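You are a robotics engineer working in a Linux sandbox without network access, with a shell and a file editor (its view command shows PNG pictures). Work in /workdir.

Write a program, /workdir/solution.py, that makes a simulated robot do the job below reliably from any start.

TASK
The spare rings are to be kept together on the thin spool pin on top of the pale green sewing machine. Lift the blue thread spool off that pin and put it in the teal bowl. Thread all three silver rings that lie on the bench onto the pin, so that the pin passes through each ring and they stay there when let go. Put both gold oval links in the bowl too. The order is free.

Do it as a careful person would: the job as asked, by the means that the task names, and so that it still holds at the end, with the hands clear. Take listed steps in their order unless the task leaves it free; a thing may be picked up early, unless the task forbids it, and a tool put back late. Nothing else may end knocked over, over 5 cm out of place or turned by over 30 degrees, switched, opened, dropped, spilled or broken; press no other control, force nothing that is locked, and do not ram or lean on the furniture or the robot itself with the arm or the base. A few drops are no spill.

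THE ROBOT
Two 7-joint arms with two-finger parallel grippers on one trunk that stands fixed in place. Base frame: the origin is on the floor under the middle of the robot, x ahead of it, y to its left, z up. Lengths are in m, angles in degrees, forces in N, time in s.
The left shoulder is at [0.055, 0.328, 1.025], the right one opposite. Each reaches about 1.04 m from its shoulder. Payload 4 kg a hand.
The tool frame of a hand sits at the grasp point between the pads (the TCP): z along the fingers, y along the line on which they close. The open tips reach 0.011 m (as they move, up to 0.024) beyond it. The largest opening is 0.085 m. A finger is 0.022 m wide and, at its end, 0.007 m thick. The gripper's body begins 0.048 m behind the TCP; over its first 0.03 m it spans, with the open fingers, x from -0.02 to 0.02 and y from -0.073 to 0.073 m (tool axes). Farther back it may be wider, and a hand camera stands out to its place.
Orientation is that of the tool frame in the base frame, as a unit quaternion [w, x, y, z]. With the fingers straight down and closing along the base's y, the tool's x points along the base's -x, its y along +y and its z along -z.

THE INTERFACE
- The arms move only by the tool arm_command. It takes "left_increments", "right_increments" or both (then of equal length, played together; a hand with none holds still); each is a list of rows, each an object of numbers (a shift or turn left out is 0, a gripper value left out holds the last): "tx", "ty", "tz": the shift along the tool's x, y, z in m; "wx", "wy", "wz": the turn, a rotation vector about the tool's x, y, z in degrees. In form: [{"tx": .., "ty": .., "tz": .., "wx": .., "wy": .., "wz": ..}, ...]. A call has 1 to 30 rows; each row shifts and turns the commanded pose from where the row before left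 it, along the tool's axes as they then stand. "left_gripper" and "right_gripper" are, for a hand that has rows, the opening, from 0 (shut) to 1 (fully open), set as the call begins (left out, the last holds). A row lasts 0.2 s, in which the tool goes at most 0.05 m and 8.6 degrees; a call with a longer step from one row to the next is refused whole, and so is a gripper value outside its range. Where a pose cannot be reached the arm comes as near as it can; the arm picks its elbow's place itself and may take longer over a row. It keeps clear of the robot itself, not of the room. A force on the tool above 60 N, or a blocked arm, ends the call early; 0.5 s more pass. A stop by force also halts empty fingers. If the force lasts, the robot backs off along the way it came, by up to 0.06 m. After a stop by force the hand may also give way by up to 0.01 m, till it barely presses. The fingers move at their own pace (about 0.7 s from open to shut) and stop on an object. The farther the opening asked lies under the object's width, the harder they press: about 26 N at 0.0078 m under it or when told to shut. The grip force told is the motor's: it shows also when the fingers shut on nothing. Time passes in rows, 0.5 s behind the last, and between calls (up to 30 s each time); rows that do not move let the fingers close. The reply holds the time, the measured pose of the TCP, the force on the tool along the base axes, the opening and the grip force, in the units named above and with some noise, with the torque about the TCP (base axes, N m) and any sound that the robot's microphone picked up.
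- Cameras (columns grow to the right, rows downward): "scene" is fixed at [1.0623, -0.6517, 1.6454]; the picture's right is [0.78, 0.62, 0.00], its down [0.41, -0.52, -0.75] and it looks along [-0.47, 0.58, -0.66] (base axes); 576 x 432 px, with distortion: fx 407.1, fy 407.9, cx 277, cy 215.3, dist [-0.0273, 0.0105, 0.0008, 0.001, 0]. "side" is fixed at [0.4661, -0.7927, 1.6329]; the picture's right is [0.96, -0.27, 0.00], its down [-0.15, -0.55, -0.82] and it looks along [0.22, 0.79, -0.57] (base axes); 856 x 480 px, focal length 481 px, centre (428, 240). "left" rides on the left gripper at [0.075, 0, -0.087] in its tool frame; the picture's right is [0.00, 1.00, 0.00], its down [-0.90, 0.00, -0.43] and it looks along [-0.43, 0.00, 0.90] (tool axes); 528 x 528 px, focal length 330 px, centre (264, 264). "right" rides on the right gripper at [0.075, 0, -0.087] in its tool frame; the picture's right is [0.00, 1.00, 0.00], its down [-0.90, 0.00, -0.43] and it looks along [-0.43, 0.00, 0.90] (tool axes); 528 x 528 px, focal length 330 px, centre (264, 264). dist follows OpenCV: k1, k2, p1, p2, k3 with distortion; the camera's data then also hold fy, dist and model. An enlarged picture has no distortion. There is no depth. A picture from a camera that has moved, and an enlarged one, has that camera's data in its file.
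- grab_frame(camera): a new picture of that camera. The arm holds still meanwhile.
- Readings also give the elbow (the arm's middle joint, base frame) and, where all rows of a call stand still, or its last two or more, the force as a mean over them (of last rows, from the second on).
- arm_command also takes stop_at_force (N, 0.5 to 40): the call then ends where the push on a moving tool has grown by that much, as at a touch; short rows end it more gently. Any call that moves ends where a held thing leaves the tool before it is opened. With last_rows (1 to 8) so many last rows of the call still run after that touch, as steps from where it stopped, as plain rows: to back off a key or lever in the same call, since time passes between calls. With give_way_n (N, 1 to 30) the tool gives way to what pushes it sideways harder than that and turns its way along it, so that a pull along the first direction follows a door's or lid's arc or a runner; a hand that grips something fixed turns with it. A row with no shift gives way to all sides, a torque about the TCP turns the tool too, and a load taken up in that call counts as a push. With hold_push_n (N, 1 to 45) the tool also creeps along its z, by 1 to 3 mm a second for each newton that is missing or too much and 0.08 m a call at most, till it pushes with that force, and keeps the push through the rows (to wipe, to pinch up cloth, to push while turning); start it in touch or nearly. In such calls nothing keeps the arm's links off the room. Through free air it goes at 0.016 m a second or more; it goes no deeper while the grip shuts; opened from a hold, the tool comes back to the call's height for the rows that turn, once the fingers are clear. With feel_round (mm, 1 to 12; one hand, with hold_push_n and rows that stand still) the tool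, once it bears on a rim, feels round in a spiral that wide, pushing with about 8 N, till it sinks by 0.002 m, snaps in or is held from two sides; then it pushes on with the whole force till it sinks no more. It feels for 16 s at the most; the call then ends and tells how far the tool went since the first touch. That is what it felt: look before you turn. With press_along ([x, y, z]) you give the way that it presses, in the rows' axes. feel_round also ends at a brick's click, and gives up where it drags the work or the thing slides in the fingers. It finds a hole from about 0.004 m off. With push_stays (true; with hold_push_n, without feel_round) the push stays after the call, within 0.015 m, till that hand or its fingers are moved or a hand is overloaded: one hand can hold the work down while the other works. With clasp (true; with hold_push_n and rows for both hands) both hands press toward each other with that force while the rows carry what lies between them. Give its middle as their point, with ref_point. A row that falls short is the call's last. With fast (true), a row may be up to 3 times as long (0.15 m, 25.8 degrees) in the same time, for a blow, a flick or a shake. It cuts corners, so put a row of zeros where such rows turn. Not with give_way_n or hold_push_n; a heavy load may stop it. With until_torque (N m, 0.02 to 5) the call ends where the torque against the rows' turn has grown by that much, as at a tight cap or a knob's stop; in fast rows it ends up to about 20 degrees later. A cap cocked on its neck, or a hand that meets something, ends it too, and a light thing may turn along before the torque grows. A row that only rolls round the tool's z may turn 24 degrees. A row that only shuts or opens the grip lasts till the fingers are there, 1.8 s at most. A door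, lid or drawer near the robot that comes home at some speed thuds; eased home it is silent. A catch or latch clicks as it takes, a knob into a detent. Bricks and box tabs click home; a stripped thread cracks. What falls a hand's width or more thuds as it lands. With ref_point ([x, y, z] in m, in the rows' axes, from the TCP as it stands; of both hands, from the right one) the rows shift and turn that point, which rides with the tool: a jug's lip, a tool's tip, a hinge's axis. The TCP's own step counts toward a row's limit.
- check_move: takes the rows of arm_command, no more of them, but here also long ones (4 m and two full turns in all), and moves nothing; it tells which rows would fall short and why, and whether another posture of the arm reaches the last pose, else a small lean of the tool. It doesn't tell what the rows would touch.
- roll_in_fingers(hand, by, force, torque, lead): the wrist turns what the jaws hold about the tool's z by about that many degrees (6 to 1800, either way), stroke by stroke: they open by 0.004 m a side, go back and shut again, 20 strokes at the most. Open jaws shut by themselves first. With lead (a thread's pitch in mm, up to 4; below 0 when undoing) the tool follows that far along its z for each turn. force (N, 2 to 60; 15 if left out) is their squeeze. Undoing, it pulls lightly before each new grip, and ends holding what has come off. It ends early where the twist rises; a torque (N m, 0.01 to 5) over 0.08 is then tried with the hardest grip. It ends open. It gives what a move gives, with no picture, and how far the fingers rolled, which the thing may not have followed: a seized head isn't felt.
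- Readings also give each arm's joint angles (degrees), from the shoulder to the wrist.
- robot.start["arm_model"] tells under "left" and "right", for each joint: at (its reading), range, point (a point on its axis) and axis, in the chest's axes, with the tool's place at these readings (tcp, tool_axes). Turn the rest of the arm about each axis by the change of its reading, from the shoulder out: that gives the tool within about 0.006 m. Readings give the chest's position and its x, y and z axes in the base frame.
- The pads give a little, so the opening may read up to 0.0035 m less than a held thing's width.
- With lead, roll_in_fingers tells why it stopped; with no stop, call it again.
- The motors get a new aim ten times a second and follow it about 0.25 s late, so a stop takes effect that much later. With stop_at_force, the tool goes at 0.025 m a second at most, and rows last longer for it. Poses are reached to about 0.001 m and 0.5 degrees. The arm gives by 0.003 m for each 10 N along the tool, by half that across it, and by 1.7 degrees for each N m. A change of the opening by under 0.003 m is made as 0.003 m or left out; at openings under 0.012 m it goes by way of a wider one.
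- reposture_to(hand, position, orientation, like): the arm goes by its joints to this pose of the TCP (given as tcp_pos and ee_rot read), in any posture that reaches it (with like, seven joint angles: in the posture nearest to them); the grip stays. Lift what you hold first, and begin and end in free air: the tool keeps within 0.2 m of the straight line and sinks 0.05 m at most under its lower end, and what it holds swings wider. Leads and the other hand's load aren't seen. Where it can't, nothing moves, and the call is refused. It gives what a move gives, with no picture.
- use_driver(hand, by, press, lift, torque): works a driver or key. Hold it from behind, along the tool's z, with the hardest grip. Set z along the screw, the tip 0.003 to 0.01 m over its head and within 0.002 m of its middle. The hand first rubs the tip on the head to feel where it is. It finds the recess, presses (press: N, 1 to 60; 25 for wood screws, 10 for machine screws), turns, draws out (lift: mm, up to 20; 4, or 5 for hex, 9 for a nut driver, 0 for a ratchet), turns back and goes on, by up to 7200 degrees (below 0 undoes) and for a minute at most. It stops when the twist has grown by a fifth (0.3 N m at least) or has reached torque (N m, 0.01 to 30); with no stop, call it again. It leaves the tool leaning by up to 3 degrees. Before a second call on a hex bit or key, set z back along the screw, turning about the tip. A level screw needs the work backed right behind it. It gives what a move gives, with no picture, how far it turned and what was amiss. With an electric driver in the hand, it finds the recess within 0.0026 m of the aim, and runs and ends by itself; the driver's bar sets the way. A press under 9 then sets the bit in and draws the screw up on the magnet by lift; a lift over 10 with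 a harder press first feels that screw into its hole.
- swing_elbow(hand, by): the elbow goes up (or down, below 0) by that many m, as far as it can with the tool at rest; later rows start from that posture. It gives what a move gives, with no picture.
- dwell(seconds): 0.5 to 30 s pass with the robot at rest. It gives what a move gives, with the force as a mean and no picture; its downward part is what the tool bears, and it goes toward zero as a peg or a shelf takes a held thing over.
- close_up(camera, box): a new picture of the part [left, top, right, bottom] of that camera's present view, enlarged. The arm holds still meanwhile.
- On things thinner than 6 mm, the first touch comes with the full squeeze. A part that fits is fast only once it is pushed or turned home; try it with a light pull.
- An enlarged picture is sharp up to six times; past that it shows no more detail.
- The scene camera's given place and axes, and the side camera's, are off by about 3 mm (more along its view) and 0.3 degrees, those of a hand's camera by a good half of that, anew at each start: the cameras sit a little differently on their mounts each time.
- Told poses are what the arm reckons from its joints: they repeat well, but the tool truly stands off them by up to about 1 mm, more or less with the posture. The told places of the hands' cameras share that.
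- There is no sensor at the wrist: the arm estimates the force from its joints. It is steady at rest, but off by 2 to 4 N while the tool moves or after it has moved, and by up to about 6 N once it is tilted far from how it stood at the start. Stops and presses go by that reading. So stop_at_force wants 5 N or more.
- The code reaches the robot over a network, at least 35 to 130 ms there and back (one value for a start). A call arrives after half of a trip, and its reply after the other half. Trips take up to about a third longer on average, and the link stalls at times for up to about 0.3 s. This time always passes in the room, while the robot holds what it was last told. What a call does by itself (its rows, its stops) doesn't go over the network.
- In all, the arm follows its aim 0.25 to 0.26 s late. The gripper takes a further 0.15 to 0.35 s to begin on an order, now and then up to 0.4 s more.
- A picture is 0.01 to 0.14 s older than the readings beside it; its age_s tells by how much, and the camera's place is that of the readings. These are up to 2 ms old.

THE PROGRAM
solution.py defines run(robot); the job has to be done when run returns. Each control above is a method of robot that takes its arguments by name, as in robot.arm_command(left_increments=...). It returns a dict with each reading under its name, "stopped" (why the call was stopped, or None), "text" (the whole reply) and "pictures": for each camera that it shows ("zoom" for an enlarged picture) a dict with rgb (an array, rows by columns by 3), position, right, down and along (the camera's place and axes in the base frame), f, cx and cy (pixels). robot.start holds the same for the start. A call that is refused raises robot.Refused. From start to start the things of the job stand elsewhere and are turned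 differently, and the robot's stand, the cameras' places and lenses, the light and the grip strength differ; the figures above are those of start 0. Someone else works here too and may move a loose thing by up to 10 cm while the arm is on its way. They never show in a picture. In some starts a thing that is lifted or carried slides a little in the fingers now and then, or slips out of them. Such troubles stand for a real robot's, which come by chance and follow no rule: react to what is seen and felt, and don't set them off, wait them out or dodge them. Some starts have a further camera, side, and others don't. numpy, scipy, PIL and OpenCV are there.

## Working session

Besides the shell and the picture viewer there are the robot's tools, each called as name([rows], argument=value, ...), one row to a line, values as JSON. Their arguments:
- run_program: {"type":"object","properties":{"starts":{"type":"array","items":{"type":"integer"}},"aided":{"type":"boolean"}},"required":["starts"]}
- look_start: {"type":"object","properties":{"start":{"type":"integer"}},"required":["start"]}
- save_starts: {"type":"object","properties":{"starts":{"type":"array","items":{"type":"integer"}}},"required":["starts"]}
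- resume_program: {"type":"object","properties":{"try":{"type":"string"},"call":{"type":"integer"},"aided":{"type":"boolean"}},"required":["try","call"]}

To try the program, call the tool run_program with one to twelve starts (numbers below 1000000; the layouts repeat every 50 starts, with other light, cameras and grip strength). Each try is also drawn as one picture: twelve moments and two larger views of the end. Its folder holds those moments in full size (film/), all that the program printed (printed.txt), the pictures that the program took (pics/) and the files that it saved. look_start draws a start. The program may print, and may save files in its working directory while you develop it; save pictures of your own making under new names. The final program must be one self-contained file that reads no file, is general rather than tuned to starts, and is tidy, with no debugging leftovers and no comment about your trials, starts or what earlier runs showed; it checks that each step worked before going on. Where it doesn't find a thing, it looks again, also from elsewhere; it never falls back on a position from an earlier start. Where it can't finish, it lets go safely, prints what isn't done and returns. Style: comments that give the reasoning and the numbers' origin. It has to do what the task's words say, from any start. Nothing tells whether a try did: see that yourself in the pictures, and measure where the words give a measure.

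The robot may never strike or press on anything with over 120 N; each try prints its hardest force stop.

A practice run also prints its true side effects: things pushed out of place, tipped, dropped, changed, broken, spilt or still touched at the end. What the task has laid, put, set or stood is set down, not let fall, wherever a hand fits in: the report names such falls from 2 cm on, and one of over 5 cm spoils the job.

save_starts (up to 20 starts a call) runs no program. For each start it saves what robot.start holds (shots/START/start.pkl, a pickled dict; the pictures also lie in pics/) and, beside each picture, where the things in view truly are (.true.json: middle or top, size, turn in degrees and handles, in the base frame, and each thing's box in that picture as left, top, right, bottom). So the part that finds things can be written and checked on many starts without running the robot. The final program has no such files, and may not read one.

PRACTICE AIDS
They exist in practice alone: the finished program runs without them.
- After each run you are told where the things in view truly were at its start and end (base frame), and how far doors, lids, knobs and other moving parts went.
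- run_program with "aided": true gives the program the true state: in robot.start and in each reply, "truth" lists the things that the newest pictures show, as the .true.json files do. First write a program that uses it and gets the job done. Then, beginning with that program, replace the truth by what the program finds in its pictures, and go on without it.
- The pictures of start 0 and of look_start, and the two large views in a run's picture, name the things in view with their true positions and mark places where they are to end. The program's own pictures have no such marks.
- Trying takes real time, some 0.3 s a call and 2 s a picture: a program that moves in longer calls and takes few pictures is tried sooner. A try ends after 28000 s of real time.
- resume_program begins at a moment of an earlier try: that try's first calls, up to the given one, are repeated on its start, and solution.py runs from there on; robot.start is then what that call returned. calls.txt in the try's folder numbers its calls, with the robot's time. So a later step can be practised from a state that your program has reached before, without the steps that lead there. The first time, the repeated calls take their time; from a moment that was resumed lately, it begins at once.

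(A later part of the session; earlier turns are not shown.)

run_program(starts=[727,729,730,731,732,733,734,735,736,737,772,778])

```text
start 727: the program ran to its end; ended at 283 s after 110 calls; force stops 0; side effects: none; picture: runs/061_start727/film.png
truly, at the start (base frame, m): thread spool middle [0.885, 0.05, 1.092], turned -90.0 degrees; bowl middle [0.578, 0.349, 0.831], turned 1.0 degrees; harness ring middle [0.714, -0.139, 0.803], turned 133.0 degrees; spool pin top [0.885, 0.05, 1.07], turned -90.0 degrees; harness ring middle [0.88, -0.099, 0.803], turned -129.0 degrees; harness ring middle [0.603, 0.051, 0.803], turned 59.0 degrees; hook link middle [0.728, 0.284, 0.802], turned 77.0 degrees; hook link middle [0.693, -0.035, 0.802], turned 128.0 degrees
truly, at the end (base frame, m): thread spool middle [0.575, 0.354, 0.828], turned 1.0 degrees; bowl middle [0.578, 0.349, 0.831], turned 1.0 degrees; harness ring middle [0.884, 0.048, 1.079], turned 150.0 degrees; spool pin top [0.885, 0.05, 1.07], turned -90.0 degrees; harness ring middle [0.883, 0.047, 1.085], turned -140.0 degrees; harness ring middle [0.883, 0.048, 1.073], turned 49.0 degrees; hook link middle [0.579, 0.348, 0.811], turned 92.0 degrees; hook link middle [0.579, 0.345, 0.806], turned -88.0 degrees
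truly, parts that move: sewing machine start button slides from 0 (shut) to 3 (open) mm: -0 at the start, -0 to -0 on the way, -0 at the end; sewing machine hand wheel turns from 0 (shut) to 360 (open) degrees: -0 at the start, -0 to -0 on the way, -0 at the end; ribbon drawer slides from 0 (shut) to 340 (open) mm: 0 at the start, 0 to 0 on the way, 0 at the end; presser foot lifter slides from 0 (shut) to 30 (open) mm: 0.3 at the start, 0.3 to 0.3 on the way, 0.3 at the end; bells drawer slides from 0 (shut) to 120 (open) mm: 0 at the start, 0 to 0 on the way, 0 at the end
Done: spool and links in the bowl, rings on the pin.

start 729: the program ran to its end; ended at 366 s after 154 calls; force stops 0; side effects: none; picture: runs/061_start729/film.png
truly, at the start (base frame, m): thread spool middle [0.885, -0.1, 1.092], turned -90.0 degrees; bowl middle [0.595, 0.216, 0.831], turned 71.0 degrees; harness ring middle [0.619, -0.251, 0.803], turned -89.0 degrees; spool pin top [0.885, -0.1, 1.07], turned -90.0 degrees; harness ring middle [0.89, -0.353, 0.803], turned -58.0 degrees; harness ring middle [0.637, -0.066, 0.803], turned -172.0 degrees; hook link middle [0.744, 0.091, 0.802], turned 170.0 degrees; hook link middle [0.574, -0.15, 0.802], turned -42.0 degrees
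truly, at the end (base frame, m): thread spool middle [0.596, 0.217, 0.839], turned -12.0 degrees; bowl middle [0.595, 0.216, 0.831], turned 71.0 degrees; harness ring middle [0.883, -0.099, 1.085], turned -116.0 degrees; spool pin top [0.885, -0.1, 1.07], turned -90.0 degrees; harness ring middle [0.884, -0.101, 1.079], turned -42.0 degrees; harness ring middle [0.883, -0.1, 1.073], turned 138.0 degrees; hook link middle [0.595, 0.213, 0.806], turned -97.0 degrees; hook link middle [0.596, 0.221, 0.81], turned 89.0 degrees
truly, parts that move: sewing machine start button slides from 0 (shut) to 3 (open) mm: -0 at the start, -0 to -0 on the way, -0 at the end; ribbon drawer slides from 0 (shut) to 340 (open) mm: 0 at the start, 0 to 0 on the way, 0 at the end; presser foot lifter slides from 0 (shut) to 30 (open) mm: 0.3 at the start, 0.3 to 0.3 on the way, 0.3 at the end; sewing machine hand wheel turns from 0 (shut) to 360 (open) degrees: -0 at the start, -0 to -0 on the way, -0 at the end; bells drawer slides from 0 (shut) to 120 (open) mm: 0 at the start, 0 to 0 on the way, 0 at the end; snaps drawer slides from 0 (shut) to 120 (open) mm: 0 at the start, 0 to 0 on the way, 0 at the end
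link: it slipped out of the fingers
link: it is not where it was seen
ring: it slipped out of the fingers
ring: it slipped out of the fingers
Done: spool and links in the bowl, rings on the pin.

start 730: the program ran to its end; ended at 233 s after 112 calls; force stops 0; side effects: none; picture: runs/061_start730/film.png
truly, at the start (base frame, m): thread spool middle [0.935, -0.05, 1.092], turned -90.0 degrees; bowl middle [0.735, 0.278, 0.831], turned 57.0 degrees; harness ring middle [0.783, 0.034, 0.803], turned -90.0 degrees; spool pin top [0.935, -0.05, 1.07], turned -90.0 degrees; harness ring middle [0.881, -0.277, 0.803], turned 27.0 degrees; harness ring middle [0.641, -0.138, 0.803], turned 48.0 degrees; hook link middle [0.709, 0.053, 0.802], turned -23.0 degrees; hook link middle [0.621, 0.121, 0.802], turned -1.0 degrees
truly, at the end (base frame, m): thread spool middle [0.74, 0.285, 0.828], turned -46.0 degrees; bowl middle [0.735, 0.278, 0.831], turned 57.0 degrees; harness ring middle [0.934, -0.051, 1.073], turned -97.0 degrees; spool pin top [0.935, -0.05, 1.07], turned -90.0 degrees; harness ring middle [0.935, -0.051, 1.085], turned 38.0 degrees; harness ring middle [0.934, -0.051, 1.079], turned 28.0 degrees; hook link middle [0.735, 0.278, 0.806], turned 38.0 degrees; hook link middle [0.732, 0.276, 0.811], turned 41.0 degrees
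truly, parts that move: sewing machine start button slides from 0 (shut) to 3 (open) mm: -0 at the start, -0 to -0 on the way, -0 at the end; sewing machine hand wheel turns from 0 (shut) to 360 (open) degrees: -0 at the start, -0 to -0 on the way, -0 at the end; ribbon drawer slides from 0 (shut) to 340 (open) mm: 0 at the start, 0 to 0 on the way, 0 at the end; presser foot lifter slides from 0 (shut) to 30 (open) mm: 0.3 at the start, 0.3 to 0.3 on the way, 0.3 at the end; bells drawer slides from 0 (shut) to 120 (open) mm: 0 at the start, 0 to 0 on the way, 0 at the end
link: it is not where it was seen
Done: spool and links in the bowl, rings on the pin.

start 731: the program ran to its end; ended at 318 s after 139 calls; force stops 0; side effects: none; picture: runs/061_start731/film.png
truly, at the start (base frame, m): thread spool middle [0.935, -0.1, 1.092], turned -90.0 degrees; bowl middle [0.69, 0.088, 0.831], turned 110.0 degrees; harness ring middle [0.763, -0.204, 0.803], turned 61.0 degrees; spool pin top [0.935, -0.1, 1.07], turned -90.0 degrees; harness ring middle [0.81, -0.067, 0.803], turned -176.0 degrees; harness ring middle [0.854, -0.254, 0.803], turned -158.0 degrees; hook link middle [0.687, -0.107, 0.802], turned 162.0 degrees; hook link middle [0.657, -0.038, 0.802], turned 6.0 degrees
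truly, at the end (base frame, m): thread spool middle [0.694, 0.095, 0.828], turned -19.0 degrees; bowl middle [0.69, 0.088, 0.831], turned 110.0 degrees; harness ring middle [0.933, -0.099, 1.079], turned 65.0 degrees; spool pin top [0.935, -0.1, 1.07], turned -90.0 degrees; harness ring middle [0.932, -0.1, 1.073], turned -170.0 degrees; harness ring middle [0.933, -0.1, 1.085], turned -8.0 degrees; hook link middle [0.686, 0.085, 0.806], turned 45.0 degrees; hook link middle [0.69, 0.085, 0.811], turned 79.0 degrees
truly, parts that move: sewing machine start button slides from 0 (shut) to 3 (open) mm: -0 at the start, -0 to -0 on the way, -0 at the end; sewing machine hand wheel turns from 0 (shut) to 360 (open) degrees: -0 at the start, -0 to -0 on the way, -0 at the end; ribbon drawer slides from 0 (shut) to 340 (open) mm: 0 at the start, 0 to 0 on the way, 0 at the end; presser foot lifter slides from 0 (shut) to 30 (open) mm: 0.3 at the start, 0.3 to 0.3 on the way, 0.3 at the end; bells drawer slides from 0 (shut) to 120 (open) mm: 0 at the start, 0 to 0 on the way, 0 at the end
link: it is not where it was seen
link: it is not where it was seen
link: it slipped out of the fingers
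ring: it slipped out of the fingers
Done: spool and links in the bowl, rings on the pin.

start 732: the program ran to its end; ended at 295 s after 123 calls; force stops 0; side effects: none; picture: runs/061_start732/film.png
truly, at the start (base frame, m): thread spool middle [0.885, -0.05, 1.092], turned -90.0 degrees; bowl middle [0.562, 0.251, 0.831], turned 94.0 degrees; harness ring middle [0.771, -0.22, 0.803], turned -99.0 degrees; spool pin top [0.885, -0.05, 1.07], turned -90.0 degrees; harness ring middle [0.694, -0.015, 0.803], turned -16.0 degrees; harness ring middle [0.842, -0.226, 0.803], turned -74.0 degrees; hook link middle [0.548, 0.095, 0.802], turned 72.0 degrees; hook link middle [0.593, -0.11, 0.802], turned -166.0 degrees
truly, at the end (base frame, m): thread spool middle [0.561, 0.257, 0.828], turned 10.0 degrees; bowl middle [0.562, 0.251, 0.831], turned 94.0 degrees; harness ring middle [0.882, -0.051, 1.079], turned -87.0 degrees; spool pin top [0.885, -0.05, 1.07], turned -90.0 degrees; harness ring middle [0.883, -0.051, 1.073], turned -25.0 degrees; harness ring middle [0.884, -0.05, 1.085], turned -111.0 degrees; hook link middle [0.561, 0.256, 0.806], turned 95.0 degrees; hook link middle [0.562, 0.246, 0.811], turned -84.0 degrees
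truly, parts that move: sewing machine start button slides from 0 (shut) to 3 (open) mm: -0 at the start, -0 to -0 on the way, -0 at the end; ribbon drawer slides from 0 (shut) to 340 (open) mm: 0 at the start, 0 to 0 on the way, 0 at the end; presser foot lifter slides from 0 (shut) to 30 (open) mm: 0.3 at the start, 0.3 to 0.3 on the way, 0.3 at the end; sewing machine hand wheel turns from 0 (shut) to 360 (open) degrees: -0 at the start, -0 to -0 on the way, -0 at the end; bells drawer slides from 0 (shut) to 120 (open) mm: 0 at the start, 0 to 0 on the way, 0 at the end
ring: it slipped out of the fingers
Done: spool and links in the bowl, rings on the pin.

start 733: the program ran to its end; ended at 242 s after 108 calls; force stops 0; side effects: none; picture: runs/061_start733/film.png
truly, at the start (base frame, m): thread spool middle [0.885, -0.05, 1.092], turned -90.0 degrees; bowl middle [0.604, 0.304, 0.831], turned -90.0 degrees; harness ring middle [0.837, -0.241, 0.803], turned -146.0 degrees; spool pin top [0.885, -0.05, 1.07], turned -90.0 degrees; harness ring middle [0.739, -0.04, 0.803], turned -8.0 degrees; harness ring middle [0.547, 0.013, 0.803], turned -9.0 degrees; hook link middle [0.634, -0.103, 0.802], turned -21.0 degrees; hook link middle [0.56, 0.139, 0.802], turned 41.0 degrees
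truly, at the end (base frame, m): thread spool middle [0.604, 0.31, 0.828], turned -7.0 degrees; bowl middle [0.604, 0.304, 0.831], turned -90.0 degrees; harness ring middle [0.886, -0.05, 1.085], turned -133.0 degrees; spool pin top [0.885, -0.05, 1.07], turned -90.0 degrees; harness ring middle [0.881, -0.053, 1.073], turned -16.0 degrees; harness ring middle [0.883, -0.05, 1.079], turned 0.0 degrees; hook link middle [0.604, 0.301, 0.806], turned 88.0 degrees; hook link middle [0.605, 0.301, 0.811], turned 74.0 degrees
truly, parts that move: sewing machine start button slides from 0 (shut) to 3 (open) mm: -0 at the start, -0 to -0 on the way, -0 at the end; sewing machine hand wheel turns from 0 (shut) to 360 (open) degrees: -0 at the start, -0 to -0 on the way, -0 at the end; ribbon drawer slides from 0 (shut) to 340 (open) mm: 0 at the start, 0 to 0 on the way, 0 at the end; presser foot lifter slides from 0 (shut) to 30 (open) mm: 0.3 at the start, 0.3 to 0.3 on the way, 0.3 at the end; bells drawer slides from 0 (shut) to 120 (open) mm: 0 at the start, 0 to 0 on the way, 0 at the end
link: it slipped out of the fingers just over its place
Done: spool and links in the bowl, rings on the pin.

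start 734: the program ran to its end; ended at 284 s after 115 calls; force stops 0; side effects: none; picture: runs/061_start734/film.png
truly, at the start (base frame, m): thread spool middle [0.885, -0.05, 1.092], turned -90.0 degrees; bowl middle [0.574, 0.211, 0.831], turned 90.0 degrees; harness ring middle [0.738, 0.003, 0.803], turned -172.0 degrees; spool pin top [0.885, -0.05, 1.07], turned -90.0 degrees; harness ring middle [0.701, -0.264, 0.803], turned 92.0 degrees; harness ring middle [0.565, -0.166, 0.803], turned -12.0 degrees; hook link middle [0.573, -0.002, 0.802], turned 172.0 degrees; hook link middle [0.722, -0.061, 0.802], turned -41.0 degrees
truly, at the end (base frame, m): thread spool middle [0.573, 0.213, 0.828], turned 10.0 degrees; bowl middle [0.574, 0.211, 0.831], turned 90.0 degrees; harness ring middle [0.883, -0.05, 1.085], turned -96.0 degrees; spool pin top [0.885, -0.05, 1.07], turned -90.0 degrees; harness ring middle [0.884, -0.051, 1.079], turned 106.0 degrees; harness ring middle [0.883, -0.049, 1.073], turned 30.0 degrees; hook link middle [0.576, 0.205, 0.811], turned -89.0 degrees; hook link middle [0.573, 0.213, 0.806], turned 106.0 degrees
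truly, parts that move: sewing machine start button slides from 0 (shut) to 3 (open) mm: -0 at the start, -0 to -0 on the way, -0 at the end; sewing machine hand wheel turns from 0 (shut) to 360 (open) degrees: -0 at the start, -0 to -0 on the way, -0 at the end; ribbon drawer slides from 0 (shut) to 340 (open) mm: 0 at the start, 0 to 0 on the way, 0 at the end; presser foot lifter slides from 0 (shut) to 30 (open) mm: 0.3 at the start, 0.3 to 0.3 on the way, 0.3 at the end; bells drawer slides from 0 (shut) to 120 (open) mm: 0 at the start, 0 to 0 on the way, 0 at the end
ring: it slipped out of the fingers
Done: spool and links in the bowl, rings on the pin.

start 735: the program ran to its end; ended at 302 s after 108 calls; force stops 0; side effects: none; picture: runs/061_start735/film.png
truly, at the start (base frame, m): thread spool middle [0.885, -0.05, 1.092], turned -90.0 degrees; bowl middle [0.571, 0.189, 0.831], turned 146.0 degrees; harness ring middle [0.589, -0.1, 0.803], turned -134.0 degrees; spool pin top [0.885, -0.05, 1.07], turned -90.0 degrees; harness ring middle [0.756, -0.21, 0.803], turned 99.0 degrees; harness ring middle [0.563, -0.23, 0.803], turned 72.0 degrees; hook link middle [0.577, 0.022, 0.802], turned 11.0 degrees; hook link middle [0.708, -0.113, 0.802], turned 66.0 degrees
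truly, at the end (base frame, m): thread spool middle [0.568, 0.2, 0.828], turned 15.0 degrees; bowl middle [0.571, 0.189, 0.831], turned 146.0 degrees; harness ring middle [0.883, -0.048, 1.079], turned -110.0 degrees; spool pin top [0.885, -0.05, 1.07], turned -90.0 degrees; harness ring middle [0.883, -0.051, 1.085], turned 108.0 degrees; harness ring middle [0.883, -0.049, 1.073], turned 121.0 degrees; hook link middle [0.572, 0.187, 0.806], turned 106.0 degrees; hook link middle [0.572, 0.186, 0.811], turned 107.0 degrees
truly, parts that move: sewing machine start button slides from 0 (shut) to 3 (open) mm: -0 at the start, -0 to -0 on the way, -0 at the end; sewing machine hand wheel turns from 0 (shut) to 360 (open) degrees: -0 at the start, -0 to -0 on the way, -0 at the end; ribbon drawer slides from 0 (shut) to 340 (open) mm: 0 at the start, 0 to 0 on the way, 0 at the end; presser foot lifter slides from 0 (shut) to 30 (open) mm: 0.3 at the start, 0.3 to 0.3 on the way, 0.3 at the end; bells drawer slides from 0 (shut) to 120 (open) mm: 0 at the start, 0 to 0 on the way, 0 at the end
Done: spool and links in the bowl, rings on the pin.

start 736: the program ran to its end; ended at 272 s after 111 calls; force stops 0; side effects: none; picture: runs/061_start736/film.png
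truly, at the start (base frame, m): thread spool middle [0.885, -0.05, 1.092], turned -90.0 degrees; bowl middle [0.58, 0.3, 0.831], turned 102.0 degrees; harness ring middle [0.566, 0.073, 0.803], turned 136.0 degrees; spool pin top [0.885, -0.05, 1.07], turned -90.0 degrees; harness ring middle [0.533, -0.271, 0.803], turned -126.0 degrees; harness ring middle [0.64, 0.024, 0.803], turned 104.0 degrees; hook link middle [0.736, -0.038, 0.802], turned 144.0 degrees; hook link middle [0.526, -0.069, 0.802], turned 57.0 degrees
truly, at the end (base frame, m): thread spool middle [0.58, 0.308, 0.828], turned -5.0 degrees; bowl middle [0.58, 0.3, 0.831], turned 102.0 degrees; harness ring middle [0.884, -0.048, 1.073], turned 118.0 degrees; spool pin top [0.885, -0.05, 1.07], turned -90.0 degrees; harness ring middle [0.884, -0.047, 1.085], turned -165.0 degrees; harness ring middle [0.884, -0.05, 1.079], turned 92.0 degrees; hook link middle [0.579, 0.297, 0.811], turned -93.0 degrees; hook link middle [0.583, 0.301, 0.806], turned 79.0 degrees
truly, parts that move: sewing machine start button slides from 0 (shut) to 3 (open) mm: -0 at the start, -0 to -0 on the way, -0 at the end; ribbon drawer slides from 0 (shut) to 340 (open) mm: 0 at the start, 0 to 0 on the way, 0 at the end; presser foot lifter slides from 0 (shut) to 30 (open) mm: 0.3 at the start, 0.3 to 0.3 on the way, 0.3 at the end; sewing machine hand wheel turns from 0 (shut) to 360 (open) degrees: -0 at the start, -0 to -0 on the way, -0 at the end; bells drawer slides from 0 (shut) to 120 (open) mm: 0 at the start, 0 to 0 on the way, 0 at the end
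Done: spool and links in the bowl, rings on the pin.

start 737: the program ran to its end; ended at 324 s after 123 calls; force stops 0; side effects: none; picture: runs/061_start737/film.png
truly, at the start (base frame, m): thread spool middle [0.885, -0.1, 1.092], turned -90.0 degrees; bowl middle [0.696, 0.063, 0.831], turned -56.0 degrees; harness ring middle [0.636, -0.159, 0.803], turned -89.0 degrees; spool pin top [0.885, -0.1, 1.07], turned -90.0 degrees; harness ring middle [0.558, -0.261, 0.803], turned 137.0 degrees; harness ring middle [0.55, -0.012, 0.803], turned -109.0 degrees; hook link middle [0.784, -0.25, 0.802], turned 88.0 degrees; hook link middle [0.706, -0.065, 0.802], turned -146.0 degrees
truly, at the end (base frame, m): thread spool middle [0.705, 0.07, 0.828], turned -41.0 degrees; bowl middle [0.696, 0.063, 0.831], turned -56.0 degrees; harness ring middle [0.883, -0.1, 1.079], turned -67.0 degrees; spool pin top [0.885, -0.1, 1.07], turned -90.0 degrees; harness ring middle [0.884, -0.102, 1.085], turned 105.0 degrees; harness ring middle [0.88, -0.101, 1.073], turned -112.0 degrees; hook link middle [0.697, 0.063, 0.811], turned 57.0 degrees; hook link middle [0.694, 0.059, 0.806], turned -133.0 degrees
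truly, parts that move: sewing machine start button slides from 0 (shut) to 3 (open) mm: -0 at the start, -0 to -0 on the way, -0 at the end; sewing machine hand wheel turns from 0 (shut) to 360 (open) degrees: -0 at the start, -0 to -0 on the way, -0 at the end; ribbon drawer slides from 0 (shut) to 340 (open) mm: 0 at the start, 0 to 0 on the way, 0 at the end; presser foot lifter slides from 0 (shut) to 30 (open) mm: 0.3 at the start, 0.3 to 0.3 on the way, 0.3 at the end; bells drawer slides from 0 (shut) to 120 (open) mm: 0 at the start, 0 to 0 on the way, 0 at the end
link: it is not where it was seen
Done: spool and links in the bowl, rings on the pin.

start 772: the program ran to its end; ended at 291 s after 110 calls; force stops 0; side effects: none; picture: runs/061_start772/film.png
truly, at the start (base frame, m): thread spool middle [0.661, 0.59, 1.092], turned -45.0 degrees; bowl middle [0.337, 0.573, 0.831], turned -56.0 degrees; harness ring middle [0.776, 0.47, 0.803], turned -164.0 degrees; spool pin top [0.661, 0.59, 1.07], turned -45.0 degrees; harness ring middle [0.827, 0.402, 0.803], turned -92.0 degrees; harness ring middle [0.588, 0.404, 0.803], turned -38.0 degrees; hook link middle [0.482, 0.384, 0.802], turned 160.0 degrees; hook link middle [0.41, 0.343, 0.802], turned -132.0 degrees; presser foot lifter middle [0.481, 0.78, 0.922], slid to 0.0003 (shut 0.0, open 0.03)
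truly, at the end (base frame, m): thread spool middle [0.344, 0.562, 0.835], turned 34.0 degrees; bowl middle [0.337, 0.573, 0.831], turned -56.0 degrees; harness ring middle [0.662, 0.59, 1.085], turned 159.0 degrees; spool pin top [0.661, 0.59, 1.07], turned -45.0 degrees; harness ring middle [0.661, 0.59, 1.079], turned -84.0 degrees; harness ring middle [0.661, 0.591, 1.073], turned -50.0 degrees; hook link middle [0.338, 0.568, 0.806], turned -54.0 degrees; hook link middle [0.337, 0.572, 0.811], turned -90.0 degrees; presser foot lifter middle [0.481, 0.78, 0.922], slid to 0.0003 (shut 0.0, open 0.03); sewing machine middle [0.59, 0.661, 0.955], turned -45.0 degrees; sewing machine hand wheel middle [0.739, 0.513, 1.02], turned to -0.0 degrees (shut 0.0, open 360.0); sewing machine start button middle [0.634, 0.528, 0.9], slid to -0.0 (shut 0.0, open 0.003)
truly, parts that move: presser foot lifter slides from 0 (shut) to 30 (open) mm: 0.3 at the start, 0.3 to 0.3 on the way, 0.3 at the end; sewing machine start button slides from 0 (shut) to 3 (open) mm: -0 at the start, -0 to -0 on the way, -0 at the end; sewing machine hand wheel turns from 0 (shut) to 360 (open) degrees: -0 at the start, -0 to -0 on the way, -0 at the end; ribbon drawer slides from 0 (shut) to 340 (open) mm: 0 at the start, 0 to 0 on the way, 0 at the end; bells drawer slides from 0 (shut) to 120 (open) mm: 0 at the start, 0 to 0 on the way, 0 at the end; snaps drawer slides from 0 (shut) to 120 (open) mm: 0 at the start, 0 to 0 on the way, 0 at the end
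ring: it slipped out of the fingers just over its place
Done: spool and links in the bowl, rings on the pin.

start 778: the program ran to its end; ended at 329 s after 152 calls; force stops 0; side effects: none; picture: runs/061_start778/film.png
truly, at the start (base frame, m): thread spool middle [0.661, 0.661, 1.092], turned -45.0 degrees; bowl middle [0.32, 0.769, 0.831], turned 133.0 degrees; harness ring middle [0.496, 0.617, 0.803], turned -138.0 degrees; spool pin top [0.661, 0.661, 1.07], turned -45.0 degrees; harness ring middle [0.556, 0.26, 0.803], turned 8.0 degrees; harness ring middle [0.739, 0.418, 0.803], turned -47.0 degrees; hook link middle [0.428, 0.723, 0.802], turned -43.0 degrees; hook link middle [0.55, 0.53, 0.802], turned -147.0 degrees; presser foot lifter middle [0.481, 0.851, 0.922], slid to 0.0003 (shut 0.0, open 0.03)
truly, at the end (base frame, m): thread spool middle [0.342, 0.758, 0.832], turned 33.0 degrees; bowl middle [0.32, 0.769, 0.831], turned 133.0 degrees; harness ring middle [0.661, 0.66, 1.073], turned -110.0 degrees; spool pin top [0.661, 0.661, 1.07], turned -45.0 degrees; harness ring middle [0.661, 0.661, 1.085], turned 77.0 degrees; harness ring middle [0.661, 0.66, 1.079], turned -25.0 degrees; hook link middle [0.319, 0.771, 0.811], turned -87.0 degrees; hook link middle [0.321, 0.766, 0.806], turned -92.0 degrees; sewing machine middle [0.59, 0.732, 0.955], turned -45.0 degrees; sewing machine hand wheel middle [0.739, 0.584, 1.02], turned to -0.0 degrees (shut 0.0, open 360.0); sewing machine start button middle [0.634, 0.599, 0.9], slid to -0.0 (shut 0.0, open 0.003)
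truly, parts that move: presser foot lifter slides from 0 (shut) to 30 (open) mm: 0.3 at the start, 0.3 to 0.3 on the way, 0.3 at the end; sewing machine hand wheel turns from 0 (shut) to 360 (open) degrees: -0 at the start, -0 to -0 on the way, -0 at the end; sewing machine start button slides from 0 (shut) to 3 (open) mm: -0 at the start, -0 to -0 on the way, -0 at the end; ribbon drawer slides from 0 (shut) to 340 (open) mm: 0 at the start, 0 to 0 on the way, 0 at the end
link: it slipped out of the fingers
link: it slipped out of the fingers
ring: it slipped out of the fingers
Done: spool and links in the bowl, rings on the pin.
```

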